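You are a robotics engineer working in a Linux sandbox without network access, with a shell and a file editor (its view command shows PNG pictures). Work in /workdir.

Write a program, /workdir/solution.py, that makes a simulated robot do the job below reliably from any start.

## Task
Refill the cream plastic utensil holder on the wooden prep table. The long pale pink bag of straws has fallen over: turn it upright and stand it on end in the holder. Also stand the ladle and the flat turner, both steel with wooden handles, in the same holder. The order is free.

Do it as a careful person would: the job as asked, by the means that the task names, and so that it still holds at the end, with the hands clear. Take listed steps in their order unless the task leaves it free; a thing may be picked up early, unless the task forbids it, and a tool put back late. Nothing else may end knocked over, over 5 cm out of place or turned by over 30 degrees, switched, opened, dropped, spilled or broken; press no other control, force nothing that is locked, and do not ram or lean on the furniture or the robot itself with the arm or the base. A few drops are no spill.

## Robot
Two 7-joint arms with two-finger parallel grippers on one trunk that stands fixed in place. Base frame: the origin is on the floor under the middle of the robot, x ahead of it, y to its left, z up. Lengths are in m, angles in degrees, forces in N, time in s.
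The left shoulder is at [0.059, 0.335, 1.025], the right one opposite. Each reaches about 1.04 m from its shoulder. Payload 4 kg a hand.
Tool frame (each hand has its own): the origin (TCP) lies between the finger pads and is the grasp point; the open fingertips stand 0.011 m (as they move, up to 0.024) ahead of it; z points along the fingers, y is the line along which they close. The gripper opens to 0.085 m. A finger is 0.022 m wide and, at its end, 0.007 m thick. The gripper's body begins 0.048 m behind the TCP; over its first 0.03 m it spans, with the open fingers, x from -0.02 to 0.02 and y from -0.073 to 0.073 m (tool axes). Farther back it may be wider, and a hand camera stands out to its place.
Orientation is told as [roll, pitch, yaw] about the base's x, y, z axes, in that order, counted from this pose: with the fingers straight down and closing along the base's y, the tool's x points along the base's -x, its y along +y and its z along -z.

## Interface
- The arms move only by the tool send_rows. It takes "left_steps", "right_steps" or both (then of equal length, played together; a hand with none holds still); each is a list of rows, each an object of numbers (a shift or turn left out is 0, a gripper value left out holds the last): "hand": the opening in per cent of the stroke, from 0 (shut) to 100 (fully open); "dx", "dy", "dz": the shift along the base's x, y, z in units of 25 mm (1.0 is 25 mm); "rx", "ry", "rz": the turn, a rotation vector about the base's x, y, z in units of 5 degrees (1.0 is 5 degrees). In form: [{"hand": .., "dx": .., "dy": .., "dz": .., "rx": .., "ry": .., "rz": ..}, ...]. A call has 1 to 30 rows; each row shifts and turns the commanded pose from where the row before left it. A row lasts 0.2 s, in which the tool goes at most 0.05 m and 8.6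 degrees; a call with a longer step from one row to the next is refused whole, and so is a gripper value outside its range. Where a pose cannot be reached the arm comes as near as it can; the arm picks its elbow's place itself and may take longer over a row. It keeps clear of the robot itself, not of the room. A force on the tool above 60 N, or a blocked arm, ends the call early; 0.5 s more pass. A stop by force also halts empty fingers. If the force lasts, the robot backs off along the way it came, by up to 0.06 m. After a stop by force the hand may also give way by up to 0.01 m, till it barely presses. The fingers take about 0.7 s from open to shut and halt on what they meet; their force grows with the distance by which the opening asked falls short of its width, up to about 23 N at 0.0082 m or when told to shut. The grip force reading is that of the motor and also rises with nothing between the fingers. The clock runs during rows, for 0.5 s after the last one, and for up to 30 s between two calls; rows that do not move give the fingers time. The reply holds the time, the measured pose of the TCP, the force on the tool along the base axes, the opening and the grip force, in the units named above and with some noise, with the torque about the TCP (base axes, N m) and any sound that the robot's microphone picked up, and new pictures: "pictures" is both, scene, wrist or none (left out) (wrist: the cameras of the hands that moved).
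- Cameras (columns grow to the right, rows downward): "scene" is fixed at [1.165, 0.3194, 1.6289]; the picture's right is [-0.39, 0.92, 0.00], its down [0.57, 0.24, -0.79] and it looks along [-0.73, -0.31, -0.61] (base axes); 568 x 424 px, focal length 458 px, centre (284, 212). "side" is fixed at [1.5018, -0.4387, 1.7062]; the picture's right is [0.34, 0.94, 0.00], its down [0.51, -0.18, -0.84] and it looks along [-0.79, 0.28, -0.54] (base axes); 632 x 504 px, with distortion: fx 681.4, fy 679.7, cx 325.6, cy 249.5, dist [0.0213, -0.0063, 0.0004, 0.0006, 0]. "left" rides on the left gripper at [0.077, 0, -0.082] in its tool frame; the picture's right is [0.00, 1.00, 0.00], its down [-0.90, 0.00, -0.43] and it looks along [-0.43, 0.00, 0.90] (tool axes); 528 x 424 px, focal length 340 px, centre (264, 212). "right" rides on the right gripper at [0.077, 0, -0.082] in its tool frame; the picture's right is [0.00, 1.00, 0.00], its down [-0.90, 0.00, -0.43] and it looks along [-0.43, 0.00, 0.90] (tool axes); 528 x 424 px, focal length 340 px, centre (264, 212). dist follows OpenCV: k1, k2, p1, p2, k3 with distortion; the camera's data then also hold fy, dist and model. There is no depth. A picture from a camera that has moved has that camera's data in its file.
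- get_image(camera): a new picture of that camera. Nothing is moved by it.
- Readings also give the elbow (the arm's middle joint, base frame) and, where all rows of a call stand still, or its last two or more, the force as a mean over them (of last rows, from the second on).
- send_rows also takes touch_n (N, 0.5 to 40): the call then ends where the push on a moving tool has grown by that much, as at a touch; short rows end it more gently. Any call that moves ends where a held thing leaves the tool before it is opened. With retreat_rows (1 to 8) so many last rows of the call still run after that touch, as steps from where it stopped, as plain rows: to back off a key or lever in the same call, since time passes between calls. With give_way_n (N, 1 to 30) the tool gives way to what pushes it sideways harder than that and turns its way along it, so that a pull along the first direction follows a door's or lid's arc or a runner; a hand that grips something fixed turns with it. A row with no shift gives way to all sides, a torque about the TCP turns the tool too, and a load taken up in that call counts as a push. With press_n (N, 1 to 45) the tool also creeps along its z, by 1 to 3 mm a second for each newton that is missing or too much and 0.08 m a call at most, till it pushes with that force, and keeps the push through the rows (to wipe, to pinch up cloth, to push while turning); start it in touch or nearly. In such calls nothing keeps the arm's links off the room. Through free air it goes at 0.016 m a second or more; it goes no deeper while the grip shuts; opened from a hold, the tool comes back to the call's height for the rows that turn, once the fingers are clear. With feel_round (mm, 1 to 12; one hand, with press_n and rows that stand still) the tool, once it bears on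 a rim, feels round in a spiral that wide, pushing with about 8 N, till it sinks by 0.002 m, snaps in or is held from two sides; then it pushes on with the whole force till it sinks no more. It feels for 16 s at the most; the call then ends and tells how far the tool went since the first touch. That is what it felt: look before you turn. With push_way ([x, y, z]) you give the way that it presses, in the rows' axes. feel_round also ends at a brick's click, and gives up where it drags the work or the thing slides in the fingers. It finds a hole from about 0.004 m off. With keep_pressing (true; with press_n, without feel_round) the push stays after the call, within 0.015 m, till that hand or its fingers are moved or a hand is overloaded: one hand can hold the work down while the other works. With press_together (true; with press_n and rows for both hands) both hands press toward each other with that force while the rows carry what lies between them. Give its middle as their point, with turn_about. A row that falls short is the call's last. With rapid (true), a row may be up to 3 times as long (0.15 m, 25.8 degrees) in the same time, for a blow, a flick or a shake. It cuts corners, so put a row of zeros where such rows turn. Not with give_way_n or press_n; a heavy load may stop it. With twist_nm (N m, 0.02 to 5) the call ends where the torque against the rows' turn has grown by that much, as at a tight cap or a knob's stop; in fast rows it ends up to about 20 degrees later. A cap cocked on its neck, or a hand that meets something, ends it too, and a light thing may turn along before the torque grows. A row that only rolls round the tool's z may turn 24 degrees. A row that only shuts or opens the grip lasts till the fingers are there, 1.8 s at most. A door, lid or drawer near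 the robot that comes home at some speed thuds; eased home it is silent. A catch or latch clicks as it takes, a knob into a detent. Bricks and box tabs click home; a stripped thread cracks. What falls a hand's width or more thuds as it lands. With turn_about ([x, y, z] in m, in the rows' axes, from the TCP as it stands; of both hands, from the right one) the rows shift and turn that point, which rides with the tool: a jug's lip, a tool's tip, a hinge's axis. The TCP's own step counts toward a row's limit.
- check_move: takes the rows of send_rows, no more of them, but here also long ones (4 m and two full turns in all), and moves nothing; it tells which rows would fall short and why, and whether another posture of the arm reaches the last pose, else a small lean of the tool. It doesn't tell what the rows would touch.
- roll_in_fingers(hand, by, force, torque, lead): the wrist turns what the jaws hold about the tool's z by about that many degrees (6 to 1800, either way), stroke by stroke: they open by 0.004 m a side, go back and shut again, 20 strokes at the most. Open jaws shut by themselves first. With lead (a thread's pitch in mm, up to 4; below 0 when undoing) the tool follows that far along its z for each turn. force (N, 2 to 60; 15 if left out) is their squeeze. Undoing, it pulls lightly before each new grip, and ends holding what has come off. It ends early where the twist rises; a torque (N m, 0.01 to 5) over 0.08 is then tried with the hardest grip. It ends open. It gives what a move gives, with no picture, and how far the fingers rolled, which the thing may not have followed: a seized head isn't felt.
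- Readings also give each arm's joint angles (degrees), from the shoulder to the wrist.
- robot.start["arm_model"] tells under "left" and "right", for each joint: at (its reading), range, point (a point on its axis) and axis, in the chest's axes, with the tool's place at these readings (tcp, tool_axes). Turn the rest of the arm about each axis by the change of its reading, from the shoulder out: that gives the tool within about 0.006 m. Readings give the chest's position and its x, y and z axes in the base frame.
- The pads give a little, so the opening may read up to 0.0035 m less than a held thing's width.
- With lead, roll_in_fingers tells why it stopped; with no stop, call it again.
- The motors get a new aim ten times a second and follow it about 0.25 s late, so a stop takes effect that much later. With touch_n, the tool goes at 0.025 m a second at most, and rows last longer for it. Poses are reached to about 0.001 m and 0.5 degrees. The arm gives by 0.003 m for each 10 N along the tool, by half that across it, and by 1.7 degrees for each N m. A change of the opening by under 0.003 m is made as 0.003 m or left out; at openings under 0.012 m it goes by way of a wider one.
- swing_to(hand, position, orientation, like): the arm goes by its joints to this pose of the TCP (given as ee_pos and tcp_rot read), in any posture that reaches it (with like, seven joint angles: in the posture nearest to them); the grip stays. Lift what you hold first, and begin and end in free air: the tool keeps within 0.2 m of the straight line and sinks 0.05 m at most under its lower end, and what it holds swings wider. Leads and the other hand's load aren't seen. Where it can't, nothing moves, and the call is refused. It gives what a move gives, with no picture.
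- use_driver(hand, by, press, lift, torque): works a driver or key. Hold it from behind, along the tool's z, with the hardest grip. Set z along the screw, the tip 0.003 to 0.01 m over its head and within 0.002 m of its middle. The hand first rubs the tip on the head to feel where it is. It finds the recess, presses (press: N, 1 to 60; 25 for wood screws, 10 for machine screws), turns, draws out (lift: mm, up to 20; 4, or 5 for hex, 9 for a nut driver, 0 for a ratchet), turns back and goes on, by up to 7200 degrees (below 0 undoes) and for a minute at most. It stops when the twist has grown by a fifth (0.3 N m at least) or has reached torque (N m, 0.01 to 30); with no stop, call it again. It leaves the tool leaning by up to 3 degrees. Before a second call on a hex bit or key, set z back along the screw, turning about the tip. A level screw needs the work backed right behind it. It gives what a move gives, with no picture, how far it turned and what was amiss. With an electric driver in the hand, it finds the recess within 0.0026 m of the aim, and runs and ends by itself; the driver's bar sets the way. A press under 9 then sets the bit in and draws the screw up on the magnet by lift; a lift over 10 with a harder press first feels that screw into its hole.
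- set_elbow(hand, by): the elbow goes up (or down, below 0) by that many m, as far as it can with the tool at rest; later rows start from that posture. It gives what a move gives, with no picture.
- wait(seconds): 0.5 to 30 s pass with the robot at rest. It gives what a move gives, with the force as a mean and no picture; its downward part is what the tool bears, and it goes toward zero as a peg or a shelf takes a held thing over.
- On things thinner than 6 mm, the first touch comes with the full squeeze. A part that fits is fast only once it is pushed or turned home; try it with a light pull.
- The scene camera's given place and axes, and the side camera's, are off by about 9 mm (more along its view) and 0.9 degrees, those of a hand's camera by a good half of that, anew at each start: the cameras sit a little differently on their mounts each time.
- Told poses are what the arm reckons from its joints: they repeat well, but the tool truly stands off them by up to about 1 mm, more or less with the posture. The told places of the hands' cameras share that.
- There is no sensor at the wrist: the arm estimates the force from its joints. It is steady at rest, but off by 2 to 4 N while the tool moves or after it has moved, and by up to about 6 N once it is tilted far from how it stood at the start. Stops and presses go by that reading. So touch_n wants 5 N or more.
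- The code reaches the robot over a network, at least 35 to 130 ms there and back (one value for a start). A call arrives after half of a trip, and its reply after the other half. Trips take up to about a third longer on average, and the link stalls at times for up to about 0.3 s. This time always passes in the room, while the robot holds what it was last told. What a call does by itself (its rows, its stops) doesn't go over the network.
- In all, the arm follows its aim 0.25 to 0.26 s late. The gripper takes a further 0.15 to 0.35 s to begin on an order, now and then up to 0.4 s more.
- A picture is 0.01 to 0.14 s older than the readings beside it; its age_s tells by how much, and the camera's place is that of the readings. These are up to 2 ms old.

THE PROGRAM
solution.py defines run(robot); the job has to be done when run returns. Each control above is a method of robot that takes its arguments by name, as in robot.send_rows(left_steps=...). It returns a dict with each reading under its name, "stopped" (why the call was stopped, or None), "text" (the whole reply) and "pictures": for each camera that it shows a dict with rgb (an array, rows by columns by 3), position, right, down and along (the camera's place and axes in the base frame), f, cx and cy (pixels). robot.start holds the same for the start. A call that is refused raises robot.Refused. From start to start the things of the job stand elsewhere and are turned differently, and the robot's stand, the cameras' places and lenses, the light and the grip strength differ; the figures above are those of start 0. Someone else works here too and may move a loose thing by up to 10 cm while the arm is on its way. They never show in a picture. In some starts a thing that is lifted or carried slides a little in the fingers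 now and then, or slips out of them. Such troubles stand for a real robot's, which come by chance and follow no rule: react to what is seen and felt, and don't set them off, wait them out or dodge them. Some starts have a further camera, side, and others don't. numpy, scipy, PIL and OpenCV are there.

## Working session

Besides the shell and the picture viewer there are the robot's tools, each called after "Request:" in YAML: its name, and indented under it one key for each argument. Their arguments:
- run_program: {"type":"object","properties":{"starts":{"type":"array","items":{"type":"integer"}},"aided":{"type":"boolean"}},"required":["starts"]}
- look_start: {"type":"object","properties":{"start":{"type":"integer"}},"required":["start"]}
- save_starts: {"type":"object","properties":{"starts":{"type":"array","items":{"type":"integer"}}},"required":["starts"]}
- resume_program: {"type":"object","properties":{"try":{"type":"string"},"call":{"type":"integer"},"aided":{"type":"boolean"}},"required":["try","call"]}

Start 0 reads:
clock: 0.0
left_ee_pos: [0.405, 0.2172, 1.1738]
left_tcp_rot: [0.0, 0.0, 0.0]
left_force: [0.0, 0.0, 0.0]
left_ft_torque: [0.0, 0.0, 0.0]
left_opening: 0.0853
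left_grasp_force: 0.1
left_joint angles: [-8.9, 9.1, -33.1, 74.6, 5.0, 97.6, 156.8]
left_elbow: [0.121, 0.3459, 1.4411]
right_ee_pos: [0.3695, -0.0718, 1.1738]
right_tcp_rot: [0.0, -0.1, 0.0]
right_force: [0.0, 0.0, 0.0]
right_ft_torque: [0.0, 0.0, 0.0]
right_opening: 0.0853
right_grasp_force: 0.0
right_joint angles: [36.5, 12.8, -4.3, 68.5, 1.0, 98.7, 139.4]
right_elbow: [0.1381, -0.279, 1.4349]
chest position: [0.0, -0.0, 1.0248]
chest axes: [[1.0, 0.0, 0.0], [0.0, 1.0, 0.0], [0.0, 0.0, 1.0]]
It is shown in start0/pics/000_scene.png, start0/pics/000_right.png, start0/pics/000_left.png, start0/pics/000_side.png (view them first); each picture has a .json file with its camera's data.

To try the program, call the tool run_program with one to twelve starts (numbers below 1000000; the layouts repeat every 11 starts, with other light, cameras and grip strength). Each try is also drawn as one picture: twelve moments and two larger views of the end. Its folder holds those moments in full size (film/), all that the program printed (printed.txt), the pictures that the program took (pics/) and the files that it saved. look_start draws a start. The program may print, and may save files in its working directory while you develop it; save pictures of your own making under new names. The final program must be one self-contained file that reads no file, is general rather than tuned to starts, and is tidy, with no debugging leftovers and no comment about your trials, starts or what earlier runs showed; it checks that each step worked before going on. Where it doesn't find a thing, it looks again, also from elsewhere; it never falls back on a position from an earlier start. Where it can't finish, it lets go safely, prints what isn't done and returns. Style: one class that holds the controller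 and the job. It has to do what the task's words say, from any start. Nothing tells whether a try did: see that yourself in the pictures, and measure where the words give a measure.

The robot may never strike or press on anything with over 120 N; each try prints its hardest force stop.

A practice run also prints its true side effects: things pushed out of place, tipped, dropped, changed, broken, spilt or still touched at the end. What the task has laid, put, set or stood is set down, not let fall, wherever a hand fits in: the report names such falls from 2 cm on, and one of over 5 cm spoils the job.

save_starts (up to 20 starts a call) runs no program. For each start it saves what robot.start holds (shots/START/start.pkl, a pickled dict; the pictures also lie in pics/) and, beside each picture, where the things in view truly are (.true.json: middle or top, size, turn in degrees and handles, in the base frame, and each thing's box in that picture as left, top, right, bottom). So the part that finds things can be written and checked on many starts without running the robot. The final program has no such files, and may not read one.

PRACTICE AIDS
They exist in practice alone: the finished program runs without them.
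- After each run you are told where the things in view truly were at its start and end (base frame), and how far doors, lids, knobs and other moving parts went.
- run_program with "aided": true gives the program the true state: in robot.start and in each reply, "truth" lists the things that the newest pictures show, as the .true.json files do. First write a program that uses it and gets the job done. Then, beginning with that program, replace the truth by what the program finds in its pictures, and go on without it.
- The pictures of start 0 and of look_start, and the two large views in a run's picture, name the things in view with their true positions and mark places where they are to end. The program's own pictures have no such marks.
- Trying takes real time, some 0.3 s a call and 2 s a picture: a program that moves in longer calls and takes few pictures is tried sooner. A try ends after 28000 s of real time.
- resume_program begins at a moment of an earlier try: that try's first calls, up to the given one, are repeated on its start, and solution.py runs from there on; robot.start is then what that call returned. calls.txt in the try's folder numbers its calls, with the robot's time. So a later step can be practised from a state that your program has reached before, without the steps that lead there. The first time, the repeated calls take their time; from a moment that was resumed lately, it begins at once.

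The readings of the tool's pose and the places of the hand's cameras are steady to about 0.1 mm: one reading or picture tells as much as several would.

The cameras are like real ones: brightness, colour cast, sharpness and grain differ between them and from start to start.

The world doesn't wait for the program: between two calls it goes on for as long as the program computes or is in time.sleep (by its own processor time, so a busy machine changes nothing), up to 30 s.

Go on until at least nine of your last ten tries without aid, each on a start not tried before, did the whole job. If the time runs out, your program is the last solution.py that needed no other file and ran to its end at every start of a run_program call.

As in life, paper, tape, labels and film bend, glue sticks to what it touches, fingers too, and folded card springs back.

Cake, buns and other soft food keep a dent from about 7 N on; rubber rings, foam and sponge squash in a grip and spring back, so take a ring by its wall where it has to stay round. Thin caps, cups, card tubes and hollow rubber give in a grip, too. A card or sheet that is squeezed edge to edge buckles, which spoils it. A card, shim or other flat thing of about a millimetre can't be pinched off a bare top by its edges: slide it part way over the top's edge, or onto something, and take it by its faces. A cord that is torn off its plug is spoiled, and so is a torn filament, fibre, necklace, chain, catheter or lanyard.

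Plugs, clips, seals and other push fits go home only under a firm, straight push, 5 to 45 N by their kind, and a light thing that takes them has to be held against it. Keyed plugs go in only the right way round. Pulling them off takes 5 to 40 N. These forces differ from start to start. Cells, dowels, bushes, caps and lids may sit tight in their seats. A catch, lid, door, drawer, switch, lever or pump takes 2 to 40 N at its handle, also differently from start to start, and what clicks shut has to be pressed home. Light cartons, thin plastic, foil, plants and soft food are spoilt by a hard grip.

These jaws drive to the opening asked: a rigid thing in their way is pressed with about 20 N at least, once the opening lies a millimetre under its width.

```bash
cd /workdir; ls -laR . | head -50; cat start0/pics/*.json; nproc; free -g; python3 -c "import numpy, scipy, cv2, PIL; print(numpy.__version__, scipy.__version__, cv2.__version__, PIL.__version__)"; pip list 2>/dev/null
```

```text
.:
total 16
drwxr-xr-x  4 agent agent 4096 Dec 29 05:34 .
drwxr-xr-x 22 root  root  4096 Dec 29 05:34 ..
drwxr-xr-x  2 agent agent 4096 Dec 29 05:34 pics
drwxr-xr-x  3 agent agent 4096 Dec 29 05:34 start0

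./pics:
total 8
drwxr-xr-x 2 agent agent 4096 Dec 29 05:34 .
drwxr-xr-x 4 agent agent 4096 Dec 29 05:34 ..

./start0:
total 12
drwxr-xr-x 3 agent agent 4096 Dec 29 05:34 .
drwxr-xr-x 4 agent agent 4096 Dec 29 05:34 ..
drwxr-xr-x 2 agent agent 4096 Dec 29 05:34 pics

./start0/pics:
total 1564
drwxr-xr-x 2 agent agent   4096 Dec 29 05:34 .
drwxr-xr-x 3 agent agent   4096 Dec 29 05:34 ..
-rw-r--r-- 1 agent agent    193 Jan  1  1970 000_left.json
-rw-r--r-- 1 agent agent 328648 Jan  1  1970 000_left.png
-rw-r--r-- 1 agent agent    192 Jan  1  1970 000_right.json
-rw-r--r-- 1 agent agent 381691 Jan  1  1970 000_right.png
-rw-r--r-- 1 agent agent    197 Jan  1  1970 000_scene.json
-rw-r--r-- 1 agent agent 377979 Jan  1  1970 000_scene.png
-rw-r--r-- 1 agent agent    272 Jan  1  1970 000_side.json
-rw-r--r-- 1 agent agent 476004 Jan  1  1970 000_side.png
{"position": [0.328, 0.2175, 1.2557], "right": [0.0004, 1.0, 0.0008], "down": [0.9031, -0.0007, 0.4295], "along": [0.4295, 0.0005, -0.9031], "f": 339.9, "cx": 264.0, "cy": 212.0, "age_s": 0.12}{"position": [0.2919, -0.072, 1.2549], "right": [0.0002, 1.0, 0.0012], "down": [0.903, -0.0007, 0.4298], "along": [0.4298, 0.001, -0.903], "f": 339.9, "cx": 264.0, "cy": 212.0, "age_s": 0.103}{"position": [1.165, 0.3194, 1.6289], "right": [-0.3934, 0.9194, 0.0], "down": [0.5653, 0.2419, -0.7886], "along": [-0.7251, -0.3102, -0.6149], "f": 457.5, "cx": 284.0, "cy": 212.0, "age_s": 0.108}{"position": [1.5018, -0.4387, 1.7062], "right": [0.339, 0.9408, 0.0], "down": [0.5109, -0.1841, -0.8397], "along": [-0.79, 0.2847, -0.543], "f": 681.4, "cx": 325.6, "cy": 249.5, "fy": 679.7, "dist": [0.0213, -0.0063, 0.0004, 0.0006, 0], "model": "radial", "age_s": 0.114}2
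               total        used        free      shared  buff/cache   available
Mem:               3           0           3           0           0           3
Swap:              0           0           0
2.3.5 1.16.1 4.12.0 12.3.0
```

View /workdir/start0/pics/000_scene.png

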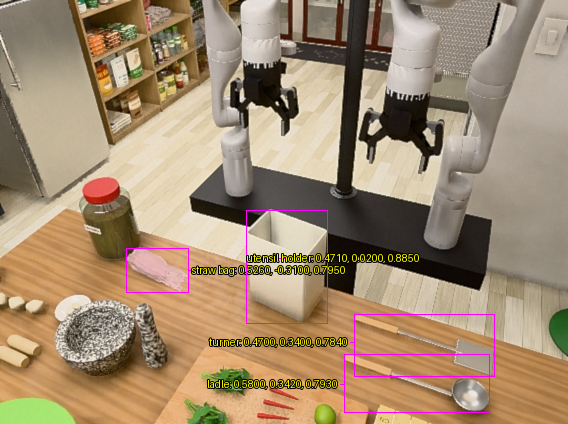

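View /workdir/start0/pics/000_side.png

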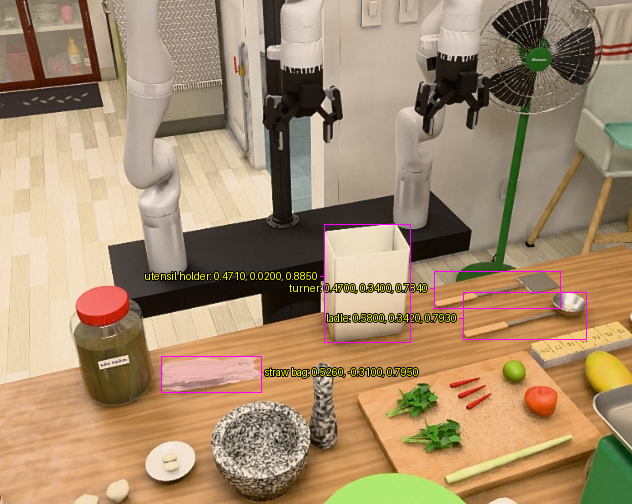

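View /workdir/start0/pics/000_left.png

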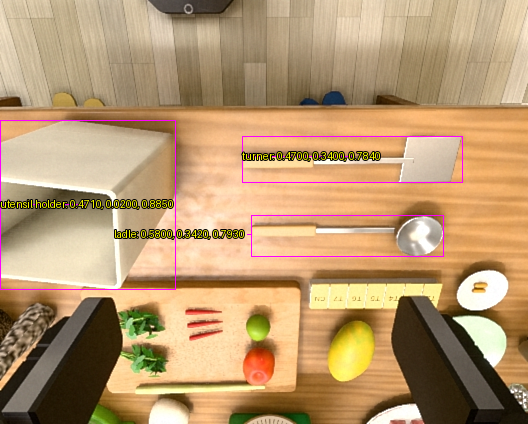

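View /workdir/start0/pics/000_right.png

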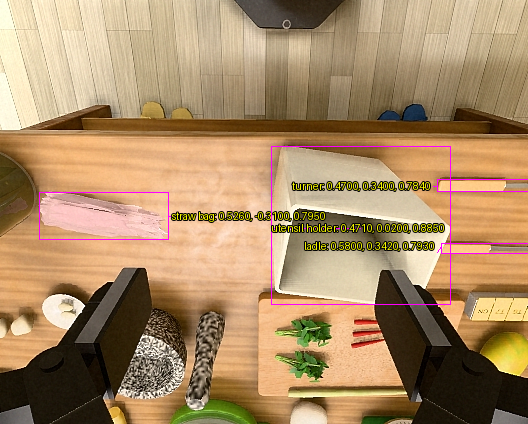

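Request:
save_starts:
  starts: [0,1,2,3,4,5,6,7,8,9,10,11,12,13,14,15,16,17,18,19]

```text
shots/0: start.pkl, pics/000_scene.true.json, pics/000_right.true.json, pics/000_left.true.json, pics/000_side.true.json
shots/1: start.pkl, pics/000_scene.true.json, pics/000_right.true.json, pics/000_left.true.json, pics/000_side.true.json
shots/2: start.pkl, pics/000_scene.true.json, pics/000_right.true.json, pics/000_left.true.json, pics/000_side.true.json
shots/3: start.pkl, pics/000_scene.true.json, pics/000_right.true.json, pics/000_left.true.json, pics/000_side.true.json
shots/4: start.pkl, pics/000_scene.true.json, pics/000_right.true.json, pics/000_left.true.json, pics/000_side.true.json
shots/5: start.pkl, pics/000_scene.true.json, pics/000_right.true.json, pics/000_left.true.json, pics/000_side.true.json
shots/6: start.pkl, pics/000_scene.true.json, pics/000_right.true.json, pics/000_left.true.json, pics/000_side.true.json
shots/7: start.pkl, pics/000_scene.true.json, pics/000_right.true.json, pics/000_left.true.json, pics/000_side.true.json
shots/8: start.pkl, pics/000_scene.true.json, pics/000_right.true.json, pics/000_left.true.json, pics/000_side.true.json
shots/9: start.pkl, pics/000_scene.true.json, pics/000_right.true.json, pics/000_left.true.json, pics/000_side.true.json
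shots/10: start.pkl, pics/000_scene.true.json, pics/000_right.true.json, pics/000_left.true.json, pics/000_side.true.json
shots/11: start.pkl, pics/000_scene.true.json, pics/000_right.true.json, pics/000_left.true.json, pics/000_side.true.json
shots/12: start.pkl, pics/000_scene.true.json, pics/000_right.true.json, pics/000_left.true.json, pics/000_side.true.json
shots/13: start.pkl, pics/000_scene.true.json, pics/000_right.true.json, pics/000_left.true.json, pics/000_side.true.json
shots/14: start.pkl, pics/000_scene.true.json, pics/000_right.true.json, pics/000_left.true.json, pics/000_side.true.json
shots/15: start.pkl, pics/000_scene.true.json, pics/000_right.true.json, pics/000_left.true.json, pics/000_side.true.json
shots/16: start.pkl, pics/000_scene.true.json, pics/000_right.true.json, pics/000_left.true.json, pics/000_side.true.json
shots/17: start.pkl, pics/000_scene.true.json, pics/000_right.true.json, pics/000_left.true.json, pics/000_side.true.json
shots/18: start.pkl, pics/000_scene.true.json, pics/000_right.true.json, pics/000_left.true.json, pics/000_side.true.json
shots/19: start.pkl, pics/000_scene.true.json, pics/000_right.true.json, pics/000_left.true.json, pics/000_side.true.json
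```

```bash
cd /workdir; ls shots/0 shots/0/pics shots/1/pics; cat shots/0/pics/000_scene.true.json; echo; python3 -c "
import pickle, pprint
s=pickle.load(open('shots/0/start.pkl','rb'))
for k,v in s.items():
    if k=='pictures':
        for c,p in v.items():
            print(c,{a:(b if a!='rgb' else b.shape) for a,b in p.items()})
    else:
        print(k,':',v)
"
```

```text
shots/0:
pics
start.pkl

shots/0/pics:
000_left.json
000_left.png
000_left.true.json
000_right.json
000_right.png
000_right.true.json
000_scene.json
000_scene.png
000_scene.true.json
000_side.json
000_side.png
000_side.true.json

shots/1/pics:
000_left.json
000_left.png
000_left.true.json
000_right.json
000_right.png
000_right.true.json
000_scene.json
000_scene.png
000_scene.true.json
000_side.json
000_side.png
000_side.true.json
{"time_s": 0.0, "things": [{"name": "ladle", "centre": [0.58, 0.342, 0.793], "size": [0.284, 0.068, 0.026], "yaw": 90.0, "tilt": 0, "foot_top_z": [0.78, 0.806], "box": [344, 354, 489, 412]}, {"name": "turner", "centre": [0.47, 0.34, 0.784], "size": [0.3, 0.066, 0.009], "yaw": 90.0, "tilt": 1, "foot_top_z": [0.778, 0.79], "box": [354, 314, 494, 376]}, {"name": "straw bag", "centre": [0.526, -0.31, 0.795], "size": [0.06, 0.034, 0.19], "yaw": 169.0, "tilt": 92, "foot_top_z": [0.773, 0.818], "box": [126, 248, 188, 292]}, {"name": "utensil holder", "centre": [0.471, 0.02, 0.885], "size": [0.15, 0.1, 0.21], "yaw": 82.0, "tilt": 0, "foot_top_z": [0.78, 0.99], "box": [246, 210, 327, 323]}]}
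stopped : None
text : clock: 0.0
left_ee_pos: [0.405, 0.2172, 1.1738]
left_tcp_rot: [0.0, 0.0, 0.0]
left_force: [0.0, 0.0, 0.0]
left_ft_torque: [0.0, 0.0, 0.0]
left_opening: 0.0853
left_grasp_force: 0.1
left_joint angles: [-8.9, 9.1, -33.1, 74.6, 5.0, 97.6, 156.8]
left_elbow: [0.121, 0.3459, 1.4411]
right_ee_pos: [0.3695, -0.0718, 1.1738]
right_tcp_rot: [0.0, -0.1, 0.0]
right_force: [0.0, 0.0, 0.0]
right_ft_torque: [0.0, 0.0, 0.0]
right_opening: 0.0853
right_grasp_force: 0.0
right_joint angles: [36.5, 12.8, -4.3, 68.5, 1.0, 98.7, 139.4]
right_elbow: [0.1381, -0.279, 1.4349]
chest position: [0.0, -0.0, 1.0248]
chest axes: [[1.0, 0.0, 0.0], [0.0, 1.0, 0.0], [0.0, 0.0, 1.0]]
clock : 0.0
left_ee_pos : [0.405, 0.2172, 1.1738]
left_tcp_rot : [0.0, 0.0, 0.0]
left_force : [0.0, 0.0, 0.0]
left_ft_torque : [0.0, 0.0, 0.0]
left_opening : 0.0853
left_grasp_force : 0.1
left_joint angles : [-8.9, 9.1, -33.1, 74.6, 5.0, 97.6, 156.8]
left_elbow : [0.121, 0.3459, 1.4411]
right_ee_pos : [0.3695, -0.0718, 1.1738]
right_tcp_rot : [0.0, -0.1, 0.0]
right_force : [0.0, 0.0, 0.0]
right_ft_torque : [0.0, 0.0, 0.0]
right_opening : 0.0853
right_grasp_force : 0.0
right_joint angles : [36.5, 12.8, -4.3, 68.5, 1.0, 98.7, 139.4]
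right_elbow : [0.1381, -0.279, 1.4349]
chest position : [0.0, -0.0, 1.0248]
chest axes : [[1.0, 0.0, 0.0], [0.0, 1.0, 0.0], [0.0, 0.0, 1.0]]
scene {'position': array([1.165 , 0.3194, 1.6289]), 'right': array([-0.3934,  0.9194,  0.    ]), 'down': array([ 0.5653,  0.2419, -0.7886]), 'along': array([-0.7251, -0.3102, -0.6149]), 'f': 457.5, 'cx': 284.0, 'cy': 212.0, 'age_s': 0.108, 'rgb': (424, 568, 3)}
right {'position': array([ 0.2919, -0.072 ,  1.2549]), 'right': array([2.0e-04, 1.0e+00, 1.2e-03]), 'down': array([ 9.030e-01, -7.000e-04,  4.298e-01]), 'along': array([ 0.4298,  0.001 , -0.903 ]), 'f': 339.9, 'cx': 264.0, 'cy': 212.0, 'age_s': 0.103, 'rgb': (424, 528, 3)}
left {'position': array([0.328 , 0.2175, 1.2557]), 'right': array([4.e-04, 1.e+00, 8.e-04]), 'down': array([ 9.031e-01, -7.000e-04,  4.295e-01]), 'along': array([ 4.295e-01,  5.000e-04, -9.031e-01]), 'f': 339.9, 'cx': 264.0, 'cy': 212.0, 'age_s': 0.12, 'rgb': (424, 528, 3)}
side {'position': array([ 1.5018, -0.4387,  1.7062]), 'right': array([0.339 , 0.9408, 0.    ]), 'down': array([ 0.5109, -0.1841, -0.8397]), 'along': array([-0.79  ,  0.2847, -0.543 ]), 'f': 681.4, 'cx': 325.6, 'cy': 249.5, 'fy': 679.7, 'dist': array([ 0.0213, -0.0063,  0.0004,  0.0006,  0.    ]), 'model': 'radial', 'age_s': 0.114, 'rgb': (504, 632, 3)}
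arm_model : {'left': {'at': [-8.86, 9.12, -33.06, 74.64, 4.98, 97.64, 156.82], 'range': [[-175.0, 175.0], [-126.0, 126.0], [-175.0, 175.0], [2.0, 145.0], [-175.0, 175.0], [-117.0, 117.0], [-175.0, 175.0]], 'point': [[0.06, 0.33, -0.1284], [0.0592, 0.3353, 0.0], [0.0911, 0.3467, 0.2077], [0.1215, 0.3461, 0.416], [0.3088, 0.2589, 0.4444], [0.4052, 0.2174, 0.4585], [0.4052, 0.2171, 0.291]], 'axis': [[0.0, 0.0, -1.0], [-0.154, 0.9881, 0.0], [0.1566, 0.0244, 0.9874], [0.4031, 0.9111, -0.0864], [0.9109, -0.3904, 0.1334], [0.3939, 0.9191, -0.0004], [0.0003, -0.0005, -1.0]], 'slides': [False, False, False, False, False, False, False], 'tcp': [0.4052, 0.2171, 0.149], 'tool_axes': [[-1.0, 0.0003, -0.0003], [0.0003, 1.0, -0.0005], [0.0003, -0.0005, -1.0]]}, 'right': {'at': [36.55, 12.78, -4.29, 68.5, 0.99, 98.7, 139.42], 'range': [[-175.0, 175.0], [-126.0, 126.0], [-175.0, 175.0], [2.0, 145.0], [-175.0, 175.0], [-117.0, 117.0], [-175.0, 175.0]], 'point': [[0.06, -0.33, -0.1284], [0.0632, -0.3343, 0.0], [0.1044, -0.3117, 0.2052], [0.1376, -0.2792, 0.4104], [0.2899, -0.1403, 0.4423], [0.3693, -0.0721, 0.4584], [0.3694, -0.0719, 0.2909]], 'axis': [[0.0, 0.0, 1.0], [-0.5955, 0.8033, 0.0], [-0.1777, -0.1317, -0.9752], [-0.6524, 0.7577, 0.0165], [-0.7506, -0.643, -0.1522], [-0.6505, 0.7595, -0.0005], [-0.001, -0.0003, 1.0]], 'slides': [False, False, False, False, False, False, False], 'tcp': [0.3695, -0.0719, 0.1489], 'tool_axes': [[-1.0, 0.0001, -0.001], [0.0001, 1.0, 0.0003], [0.001, 0.0003, -1.0]]}}
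```

```bash
cd /workdir; python3 -c "
import pickle, json, numpy as np
for i in range(20):
    s=pickle.load(open(f'shots/{i}/start.pkl','rb'))
    t=json.load(open(f'shots/{i}/pics/000_scene.true.json'))
    print(i, list(s['pictures']), s['left_ee_pos'], s['right_ee_pos'], s['chest position'] if 'chest position' in s else None, s['pictures']['scene']['position'])
    for o in (t if isinstance(t,list) else t.values()):
        print('    ',o)
"
```

```text
0 ['scene', 'right', 'left', 'side'] [0.405, 0.2172, 1.1738] [0.3695, -0.0718, 1.1738] [0.0, -0.0, 1.0248] [1.165  0.3194 1.6289]
     0.0
     [{'name': 'ladle', 'centre': [0.58, 0.342, 0.793], 'size': [0.284, 0.068, 0.026], 'yaw': 90.0, 'tilt': 0, 'foot_top_z': [0.78, 0.806], 'box': [344, 354, 489, 412]}, {'name': 'turner', 'centre': [0.47, 0.34, 0.784], 'size': [0.3, 0.066, 0.009], 'yaw': 90.0, 'tilt': 1, 'foot_top_z': [0.778, 0.79], 'box': [354, 314, 494, 376]}, {'name': 'straw bag', 'centre': [0.526, -0.31, 0.795], 'size': [0.06, 0.034, 0.19], 'yaw': 169.0, 'tilt': 92, 'foot_top_z': [0.773, 0.818], 'box': [126, 248, 188, 292]}, {'name': 'utensil holder', 'centre': [0.471, 0.02, 0.885], 'size': [0.15, 0.1, 0.21], 'yaw': 82.0, 'tilt': 0, 'foot_top_z': [0.78, 0.99], 'box': [246, 210, 327, 323]}]
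1 ['scene', 'right', 'left', 'side'] [0.367, 0.2766, 1.1736] [0.3694, -0.0731, 1.1733] [-0.0001, -0.0001, 1.0249] [ 0.6841 -0.8084  1.5656]
     0.0
     [{'name': 'ladle', 'centre': [0.622, 0.357, 0.793], 'size': [0.284, 0.068, 0.026], 'yaw': 87.0, 'tilt': 0, 'foot_top_z': [0.78, 0.806], 'box': [408, 147, 445, 202]}, {'name': 'turner', 'centre': [0.52, 0.34, 0.784], 'size': [0.3, 0.066, 0.009], 'yaw': 90.0, 'tilt': 1, 'foot_top_z': [0.778, 0.79], 'box': [383, 145, 411, 190]}, {'name': 'straw bag', 'centre': [0.576, -0.31, 0.795], 'size': [0.06, 0.034, 0.19], 'yaw': 169.0, 'tilt': 92, 'foot_top_z': [0.773, 0.818], 'box': [308, 305, 364, 382]}, {'name': 'utensil holder', 'centre': [0.496, 0.081, 0.885], 'size': [0.15, 0.1, 0.21], 'yaw': 95.0, 'tilt': 0, 'foot_top_z': [0.78, 0.99], 'box': [333, 136, 392, 239]}]
2 ['scene', 'right', 'left', 'side'] [0.3408, 0.1596, 1.1945] [0.3594, -0.1108, 1.174] [0.0001, 0.0, 1.0247] [0.5136 0.8118 1.6402]
     0.0
     [{'name': 'ladle', 'centre': [0.58, 0.342, 0.793], 'size': [0.284, 0.068, 0.026], 'yaw': 90.0, 'tilt': 0, 'foot_top_z': [0.78, 0.806], 'box': [219, 290, 247, 387]}, {'name': 'turner', 'centre': [0.478, 0.271, 0.784], 'size': [0.3, 0.066, 0.009], 'yaw': -93.0, 'tilt': 1, 'foot_top_z': [0.778, 0.79], 'box': [253, 265, 275, 359]}, {'name': 'straw bag', 'centre': [0.528, -0.314, 0.795], 'size': [0.06, 0.034, 0.19], 'yaw': 179.0, 'tilt': 92, 'foot_top_z': [0.773, 0.818], 'box': [230, 166, 244, 199]}, {'name': 'utensil holder', 'centre': [0.611, -0.175, 0.885], 'size': [0.15, 0.1, 0.21], 'yaw': 90.0, 'tilt': 0, 'foot_top_z': [0.78, 0.99], 'box': [194, 151, 232, 225]}]
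3 ['scene', 'right', 'left', 'side'] [0.3201, 0.1974, 1.2158] [0.3689, -0.074, 1.1734] [0.0, -0.0002, 1.0248] [1.0664 0.4195 2.1678]
     0.0
     [{'name': 'ladle', 'centre': [0.509, 0.342, 0.793], 'size': [0.284, 0.068, 0.026], 'yaw': 89.0, 'tilt': 0, 'foot_top_z': [0.78, 0.806], 'box': [322, 334, 428, 396]}, {'name': 'turner', 'centre': [0.407, 0.384, 0.784], 'size': [0.3, 0.066, 0.009], 'yaw': 86.0, 'tilt': 1, 'foot_top_z': [0.778, 0.79], 'box': [353, 306, 463, 381]}, {'name': 'straw bag', 'centre': [0.476, -0.31, 0.795], 'size': [0.06, 0.034, 0.19], 'yaw': 169.0, 'tilt': 92, 'foot_top_z': [0.773, 0.818], 'box': [143, 217, 196, 264]}, {'name': 'utensil holder', 'centre': [0.506, 0.071, 0.885], 'size': [0.15, 0.1, 0.21], 'yaw': 21.0, 'tilt': 0, 'foot_top_z': [0.78, 0.99], 'box': [254, 246, 305, 341]}]
4 ['scene', 'right', 'left', 'side'] [0.3696, 0.0712, 1.174] [0.4001, -0.2279, 1.1739] [-0.0001, 0.0, 1.0247] [ 0.7606 -0.6429  1.6706]
     0.0
     [{'name': 'ladle', 'centre': [0.54, 0.215, 0.793], 'size': [0.284, 0.068, 0.026], 'yaw': 93.0, 'tilt': 0, 'foot_top_z': [0.78, 0.806], 'box': [437, 148, 505, 224]}, {'name': 'turner', 'centre': [0.42, 0.111, 0.784], 'size': [0.3, 0.066, 0.009], 'yaw': 92.0, 'tilt': 1, 'foot_top_z': [0.778, 0.79], 'box': [392, 149, 445, 202]}, {'name': 'straw bag', 'centre': [0.477, -0.36, 0.795], 'size': [0.06, 0.034, 0.19], 'yaw': 169.0, 'tilt': 92, 'foot_top_z': [0.773, 0.818], 'box': [247, 298, 332, 366]}, {'name': 'utensil holder', 'centre': [0.516, -0.178, 0.885], 'size': [0.15, 0.1, 0.21], 'yaw': -34.0, 'tilt': 0, 'foot_top_z': [0.78, 0.99], 'box': [333, 191, 419, 320]}, {'name': 'sour plum jar', 'centre': [0.43, -0.53, 0.88], 'size': [0.124, 0.124, 0.2], 'yaw': 90.0, 'tilt': 0, 'foot_top_z': [0.78, 0.98], 'box': [163, 309, 247, 412]},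 {'name': 'stone pestle', 'centre': [0.69, -0.215, 0.865], 'size': [0.048, 0.048, 0.17], 'yaw': 90.0, 'tilt': 0, 'foot_top_z': [0.78, 0.95], 'box': [413, 303, 455, 356]}]
5 ['scene', 'right', 'left', 'side'] [0.3141, 0.2076, 1.2285] [0.3723, -0.0585, 1.1737] [0.0002, 0.0, 1.0248] [1.1937 0.4361 1.6997]
     0.0
     [{'name': 'ladle', 'centre': [0.588, 0.501, 0.793], 'size': [0.284, 0.068, 0.026], 'yaw': -91.0, 'tilt': 0, 'foot_top_z': [0.78, 0.806], 'box': [357, 341, 484, 409]}, {'name': 'turner', 'centre': [0.47, 0.34, 0.784], 'size': [0.3, 0.066, 0.009], 'yaw': 90.0, 'tilt': 1, 'foot_top_z': [0.778, 0.79], 'box': [307, 291, 425, 347]}, {'name': 'straw bag', 'centre': [0.527, -0.31, 0.795], 'size': [0.06, 0.034, 0.19], 'yaw': 169.0, 'tilt': 92, 'foot_top_z': [0.773, 0.818], 'box': [110, 226, 164, 267]}, {'name': 'utensil holder', 'centre': [0.545, -0.025, 0.885], 'size': [0.15, 0.1, 0.21], 'yaw': -139.0, 'tilt': 0, 'foot_top_z': [0.78, 0.99], 'box': [191, 207, 247, 313]}]
6 ['scene', 'right', 'left', 'side'] [0.3138, 0.2075, 1.2411] [0.367, -0.0796, 1.2082] [0.0001, 0.0001, 1.0249] [0.6253 0.6832 1.8   ]
     0.0
     [{'name': 'ladle', 'centre': [0.63, 0.342, 0.793], 'size': [0.284, 0.068, 0.026], 'yaw': 90.0, 'tilt': 0, 'foot_top_z': [0.78, 0.806], 'box': [231, 299, 267, 390]}, {'name': 'turner', 'centre': [0.495, 0.38, 0.784], 'size': [0.3, 0.066, 0.009], 'yaw': -93.0, 'tilt': 1, 'foot_top_z': [0.778, 0.79], 'box': [268, 291, 311, 391]}, {'name': 'straw bag', 'centre': [0.577, -0.31, 0.795], 'size': [0.06, 0.034, 0.19], 'yaw': 169.0, 'tilt': 92, 'foot_top_z': [0.773, 0.818], 'box': [206, 167, 221, 203]}, {'name': 'utensil holder', 'centre': [0.531, 0.051, 0.885], 'size': [0.15, 0.1, 0.21], 'yaw': -67.0, 'tilt': 0, 'foot_top_z': [0.78, 0.99], 'box': [218, 198, 273, 275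]}]
7 ['scene', 'right', 'left', 'side'] [0.3815, 0.2555, 1.1942] [0.3642, -0.0921, 1.1738] [0.0, -0.0001, 1.0247] [1.0817 0.2478 1.7938]
     0.0
     [{'name': 'ladle', 'centre': [0.58, 0.292, 0.793], 'size': [0.284, 0.068, 0.026], 'yaw': 90.0, 'tilt': 0, 'foot_top_z': [0.78, 0.806], 'box': [328, 356, 457, 414]}, {'name': 'turner', 'centre': [0.476, 0.368, 0.784], 'size': [0.3, 0.066, 0.009], 'yaw': 89.0, 'tilt': 1, 'foot_top_z': [0.778, 0.79], 'box': [369, 328, 501, 395]}, {'name': 'straw bag', 'centre': [0.526, -0.36, 0.795], 'size': [0.06, 0.034, 0.19], 'yaw': 169.0, 'tilt': 92, 'foot_top_z': [0.773, 0.818], 'box': [123, 245, 183, 291]}, {'name': 'utensil holder', 'centre': [0.499, 0.007, 0.885], 'size': [0.15, 0.1, 0.21], 'yaw': -7.0, 'tilt': 0, 'foot_top_z': [0.78, 0.99], 'box': [249, 229, 321, 342]}]
8 ['scene', 'right', 'left', 'side'] [0.3344, 0.1729, 1.1734] [0.3704, -0.0664, 1.1736] [0.0, -0.0002, 1.0245] [1.0625 0.5206 1.6208]
     0.0
     [{'name': 'ladle', 'centre': [0.576, 0.329, 0.793], 'size': [0.284, 0.068, 0.026], 'yaw': 99.0, 'tilt': 0, 'foot_top_z': [0.78, 0.806], 'box': [286, 341, 411, 406]}, {'name': 'turner', 'centre': [0.47, 0.34, 0.784], 'size': [0.3, 0.066, 0.009], 'yaw': 90.0, 'tilt': 1, 'foot_top_z': [0.778, 0.79], 'box': [317, 307, 439, 390]}, {'name': 'straw bag', 'centre': [0.526, -0.31, 0.795], 'size': [0.06, 0.034, 0.19], 'yaw': 169.0, 'tilt': 92, 'foot_top_z': [0.773, 0.818], 'box': [145, 215, 189, 257]}, {'name': 'utensil holder', 'centre': [0.506, -0.041, 0.885], 'size': [0.15, 0.1, 0.21], 'yaw': -43.0, 'tilt': 0, 'foot_top_z': [0.78, 0.99], 'box': [204, 202, 270, 293]}]
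9 ['scene', 'right', 'left', 'side'] [0.4003, 0.2273, 1.1737] [0.368, -0.0769, 1.1733] [-0.0002, 0.0, 1.0249] [ 1.15   -0.5504  2.0354]
     0.0
     [{'name': 'ladle', 'centre': [0.63, 0.342, 0.793], 'size': [0.284, 0.068, 0.026], 'yaw': 90.0, 'tilt': 0, 'foot_top_z': [0.78, 0.806], 'box': [412, 173, 497, 233]}, {'name': 'turner', 'centre': [0.488, 0.294, 0.784], 'size': [0.3, 0.066, 0.009], 'yaw': -85.0, 'tilt': 1, 'foot_top_z': [0.778, 0.79], 'box': [357, 152, 442, 216]}, {'name': 'straw bag', 'centre': [0.576, -0.31, 0.795], 'size': [0.06, 0.034, 0.19], 'yaw': 169.0, 'tilt': 92, 'foot_top_z': [0.773, 0.818], 'box': [193, 295, 272, 342]}, {'name': 'utensil holder', 'centre': [0.573, -0.03, 0.885], 'size': [0.15, 0.1, 0.21], 'yaw': -13.0, 'tilt': 0, 'foot_top_z': [0.78, 0.99], 'box': [301, 180, 369, 289]}]
10 ['scene', 'right', 'left', 'side'] [0.34, 0.161, 1.1738] [0.3491, -0.1417, 1.1734] [-0.0001, 0.0, 1.0248] [ 0.885  -0.4142  1.8458]
     0.0
     [{'name': 'ladle', 'centre': [0.638, 0.298, 0.793], 'size': [0.284, 0.068, 0.026], 'yaw': -78.0, 'tilt': 0, 'foot_top_z': [0.78, 0.806], 'box': [444, 193, 518, 264]}, {'name': 'turner', 'centre': [0.52, 0.34, 0.784], 'size': [0.3, 0.066, 0.009], 'yaw': 90.0, 'tilt': 1, 'foot_top_z': [0.778, 0.79], 'box': [416, 154, 514, 214]}, {'name': 'straw bag', 'centre': [0.577, -0.31, 0.795], 'size': [0.06, 0.034, 0.19], 'yaw': 169.0, 'tilt': 92, 'foot_top_z': [0.773, 0.818], 'box': [209, 308, 294, 356]}, {'name': 'utensil holder', 'centre': [0.564, -0.031, 0.885], 'size': [0.15, 0.1, 0.21], 'yaw': 107.0, 'tilt': 0, 'foot_top_z': [0.78, 0.99], 'box': [320, 189, 409, 302]}]
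11 ['scene', 'right', 'left', 'side'] [0.2991, 0.2274, 1.254] [0.3601, -0.107, 1.2051] [-0.0, -0.0001, 1.0247] [0.8614 0.5054 1.7891]
     0.0
     [{'name': 'ladle', 'centre': [0.58, 0.342, 0.793], 'size': [0.284, 0.068, 0.026], 'yaw': 90.0, 'tilt': 0, 'foot_top_z': [0.78, 0.806], 'box': [278, 312, 359, 392]}, {'name': 'turner', 'centre': [0.47, 0.34, 0.784], 'size': [0.3, 0.066, 0.009], 'yaw': 90.0, 'tilt': 1, 'foot_top_z': [0.778, 0.79], 'box': [302, 286, 389, 370]}, {'name': 'straw bag', 'centre': [0.526, -0.31, 0.795], 'size': [0.06, 0.034, 0.19], 'yaw': 169.0, 'tilt': 92, 'foot_top_z': [0.773, 0.818], 'box': [179, 183, 210, 223]}, {'name': 'utensil holder', 'centre': [0.471, 0.02, 0.885], 'size': [0.15, 0.1, 0.21], 'yaw': 82.0, 'tilt': 0, 'foot_top_z': [0.78, 0.99], 'box': [238, 193, 294, 277]}]
12 ['scene', 'right', 'left', 'side'] [0.3694, 0.2741, 1.1992] [0.3654, -0.0893, 1.1737] [-0.0, 0.0, 1.0248] [1.2147 0.1285 1.6869]
     0.0
     [{'name': 'ladle', 'centre': [0.622, 0.357, 0.793], 'size': [0.284, 0.068, 0.026], 'yaw': 87.0, 'tilt': 0, 'foot_top_z': [0.78, 0.806], 'box': [371, 344, 510, 384]}, {'name': 'turner', 'centre': [0.52, 0.34, 0.784], 'size': [0.3, 0.066, 0.009], 'yaw': 90.0, 'tilt': 1, 'foot_top_z': [0.778, 0.79], 'box': [362, 308, 496, 345]}, {'name': 'straw bag', 'centre': [0.576, -0.31, 0.795], 'size': [0.06, 0.034, 0.19], 'yaw': 169.0, 'tilt': 92, 'foot_top_z': [0.773, 0.818], 'box': [114, 276, 187, 316]}, {'name': 'utensil holder', 'centre': [0.496, 0.081, 0.885], 'size': [0.15, 0.1, 0.21], 'yaw': 95.0, 'tilt': 0, 'foot_top_z': [0.78, 0.99], 'box': [286, 220, 359, 317]}]
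13 ['scene', 'right', 'left', 'side'] [0.3239, 0.1908, 1.2094] [0.3487, -0.1401, 1.1734] [-0.0001, -0.0002, 1.0247] [ 0.915  -0.5615  1.6879]
     0.0
     [{'name': 'ladle', 'centre': [0.58, 0.342, 0.793], 'size': [0.284, 0.068, 0.026], 'yaw': 90.0, 'tilt': 0, 'foot_top_z': [0.78, 0.806], 'box': [431, 188, 505, 248]}, {'name': 'turner', 'centre': [0.478, 0.271, 0.784], 'size': [0.3, 0.066, 0.009], 'yaw': -93.0, 'tilt': 1, 'foot_top_z': [0.778, 0.79], 'box': [373, 187, 457, 244]}, {'name': 'straw bag', 'centre': [0.528, -0.314, 0.795], 'size': [0.06, 0.034, 0.19], 'yaw': 179.0, 'tilt': 92, 'foot_top_z': [0.773, 0.818], 'box': [219, 316, 298, 382]}, {'name': 'utensil holder', 'centre': [0.611, -0.175, 0.885], 'size': [0.15, 0.1, 0.21], 'yaw': 90.0, 'tilt': 0, 'foot_top_z': [0.78, 0.99], 'box': [297, 250, 391, 375]}]
14 ['scene', 'right', 'left', 'side'] [0.3772, 0.2633, 1.1736] [0.364, -0.0953, 1.2127] [0.0, 0.0, 1.0249] [1.0608 0.5354 1.6122]
     0.0
     [{'name': 'ladle', 'centre': [0.509, 0.342, 0.793], 'size': [0.284, 0.068, 0.026], 'yaw': 89.0, 'tilt': 0, 'foot_top_z': [0.78, 0.806], 'box': [300, 336, 423, 410]}, {'name': 'turner', 'centre': [0.407, 0.384, 0.784], 'size': [0.3, 0.066, 0.009], 'yaw': 86.0, 'tilt': 1, 'foot_top_z': [0.778, 0.79], 'box': [337, 312, 465, 399]}, {'name': 'straw bag', 'centre': [0.477, -0.31, 0.795], 'size': [0.06, 0.034, 0.19], 'yaw': 169.0, 'tilt': 92, 'foot_top_z': [0.773, 0.818], 'box': [132, 222, 179, 264]}, {'name': 'utensil holder', 'centre': [0.506, 0.071, 0.885], 'size': [0.15, 0.1, 0.21], 'yaw': 21.0, 'tilt': 0, 'foot_top_z': [0.78, 0.99], 'box': [221, 225, 284, 342]}]
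15 ['scene', 'right', 'left', 'side'] [0.3631, 0.099, 1.1742] [0.3212, -0.1958, 1.2013] [0.0001, -0.0, 1.0247] [ 0.7356 -0.681   1.6479]
     0.0
     [{'name': 'ladle', 'centre': [0.54, 0.215, 0.793], 'size': [0.284, 0.068, 0.026], 'yaw': 93.0, 'tilt': 0, 'foot_top_z': [0.78, 0.806], 'box': [420, 141, 482, 216]}, {'name': 'turner', 'centre': [0.42, 0.111, 0.784], 'size': [0.3, 0.066, 0.009], 'yaw': 92.0, 'tilt': 1, 'foot_top_z': [0.778, 0.79], 'box': [378, 144, 424, 191]}, {'name': 'straw bag', 'centre': [0.476, -0.36, 0.795], 'size': [0.06, 0.034, 0.19], 'yaw': 169.0, 'tilt': 92, 'foot_top_z': [0.773, 0.818], 'box': [237, 293, 322, 366]}, {'name': 'utensil holder', 'centre': [0.516, -0.178, 0.885], 'size': [0.15, 0.1, 0.21], 'yaw': -34.0, 'tilt': 0, 'foot_top_z': [0.78, 0.99], 'box': [320, 183, 408, 314]}]
16 ['scene', 'right', 'left', 'side'] [0.383, 0.254, 1.1731] [0.3545, -0.1246, 1.1734] [0.0, 0.0, 1.0247] [1.1561 0.1205 1.8243]
     0.0
     [{'name': 'ladle', 'centre': [0.588, 0.501, 0.793], 'size': [0.284, 0.068, 0.026], 'yaw': -91.0, 'tilt': 0, 'foot_top_z': [0.78, 0.806], 'box': [402, 318, 515, 349]}, {'name': 'turner', 'centre': [0.47, 0.34, 0.784], 'size': [0.3, 0.066, 0.009], 'yaw': 90.0, 'tilt': 1, 'foot_top_z': [0.778, 0.79], 'box': [336, 285, 447, 310]}, {'name': 'straw bag', 'centre': [0.526, -0.31, 0.795], 'size': [0.06, 0.034, 0.19], 'yaw': 169.0, 'tilt': 92, 'foot_top_z': [0.773, 0.818], 'box': [120, 268, 185, 300]}, {'name': 'utensil holder', 'centre': [0.545, -0.025, 0.885], 'size': [0.15, 0.1, 0.21], 'yaw': -139.0, 'tilt': 0, 'foot_top_z': [0.78, 0.99], 'box': [220, 230, 286, 333]}]
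17 ['scene', 'right', 'left', 'side'] [0.3869, 0.2487, 1.1736] [0.3614, -0.1029, 1.1732] [0.0, -0.0001, 1.0248] [0.6066 0.6621 1.8216]
     0.0
     [{'name': 'ladle', 'centre': [0.63, 0.342, 0.793], 'size': [0.284, 0.068, 0.026], 'yaw': 90.0, 'tilt': 0, 'foot_top_z': [0.78, 0.806], 'box': [229, 298, 262, 390]}, {'name': 'turner', 'centre': [0.495, 0.38, 0.784], 'size': [0.3, 0.066, 0.009], 'yaw': -93.0, 'tilt': 1, 'foot_top_z': [0.778, 0.79], 'box': [266, 291, 305, 392]}, {'name': 'straw bag', 'centre': [0.576, -0.31, 0.795], 'size': [0.06, 0.034, 0.19], 'yaw': 169.0, 'tilt': 92, 'foot_top_z': [0.773, 0.818], 'box': [209, 164, 223, 201]}, {'name': 'utensil holder', 'centre': [0.531, 0.051, 0.885], 'size': [0.15, 0.1, 0.21], 'yaw': -67.0, 'tilt': 0, 'foot_top_z': [0.78, 0.99], 'box': [217, 198, 272, 274]}]
18 ['scene', 'right', 'left', 'side'] [0.3269, 0.1853, 1.2135] [0.3566, -0.1199, 1.2052] [0.0, -0.0001, 1.0247] [ 0.9402 -0.2833  1.884 ]
     0.0
     [{'name': 'ladle', 'centre': [0.58, 0.292, 0.793], 'size': [0.284, 0.068, 0.026], 'yaw': 90.0, 'tilt': 0, 'foot_top_z': [0.78, 0.806], 'box': [393, 233, 489, 274]}, {'name': 'turner', 'centre': [0.476, 0.368, 0.784], 'size': [0.3, 0.066, 0.009], 'yaw': 89.0, 'tilt': 1, 'foot_top_z': [0.778, 0.79], 'box': [399, 200, 496, 235]}, {'name': 'straw bag', 'centre': [0.526, -0.36, 0.795], 'size': [0.06, 0.034, 0.19], 'yaw': 169.0, 'tilt': 92, 'foot_top_z': [0.773, 0.818], 'box': [171, 292, 243, 319]}, {'name': 'utensil holder', 'centre': [0.499, 0.007, 0.885], 'size': [0.15, 0.1, 0.21], 'yaw': -7.0, 'tilt': 0, 'foot_top_z': [0.78, 0.99], 'box': [313, 195, 372, 287]}]
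19 ['scene', 'right', 'left', 'side'] [0.4018, 0.2239, 1.1734] [0.3694, -0.0674, 1.1736] [-0.0002, -0.0002, 1.0248] [ 1.0514 -0.0436  1.8188]
     0.0
     [{'name': 'ladle', 'centre': [0.576, 0.329, 0.793], 'size': [0.284, 0.068, 0.026], 'yaw': 99.0, 'tilt': 0, 'foot_top_z': [0.78, 0.806], 'box': [395, 311, 518, 349]}, {'name': 'turner', 'centre': [0.47, 0.34, 0.784], 'size': [0.3, 0.066, 0.009], 'yaw': 90.0, 'tilt': 1, 'foot_top_z': [0.778, 0.79], 'box': [388, 284, 514, 308]}, {'name': 'straw bag', 'centre': [0.526, -0.31, 0.795], 'size': [0.06, 0.034, 0.19], 'yaw': 169.0, 'tilt': 92, 'foot_top_z': [0.773, 0.818], 'box': [140, 299, 217, 331]}, {'name': 'utensil holder', 'centre': [0.506, -0.041, 0.885], 'size': [0.15, 0.1, 0.21], 'yaw': -43.0, 'tilt': 0, 'foot_top_z': [0.78, 0.99], 'box': [255, 231, 335, 344]}]
```

```bash
cd /workdir; mkdir -p dev; cat > dev/montage.py <<'E'
import pickle, numpy as np, cv2, sys
def load(i): return pickle.load(open(f'/workdir/shots/{i}/start.pkl','rb'))
if __name__=='__main__':
    for name,ids in (('a',range(0,4)),('b',range(4,8)),('c',range(8,12))):
        rows=[]
        for i in ids:
            s=load(i)
            r=np.hstack([s['pictures'][c]['rgb'] for c in ('right','left','scene')]).copy()
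            cv2.putText(r,str(i),(5,25),0,1,(255,0,0),2)
            rows.append(r)
        cv2.imwrite(f'/workdir/dev/m_{name}.png',np.vstack(rows)[:,:,::-1])
E
python3 dev/montage.py
```

```text
(no output)
```

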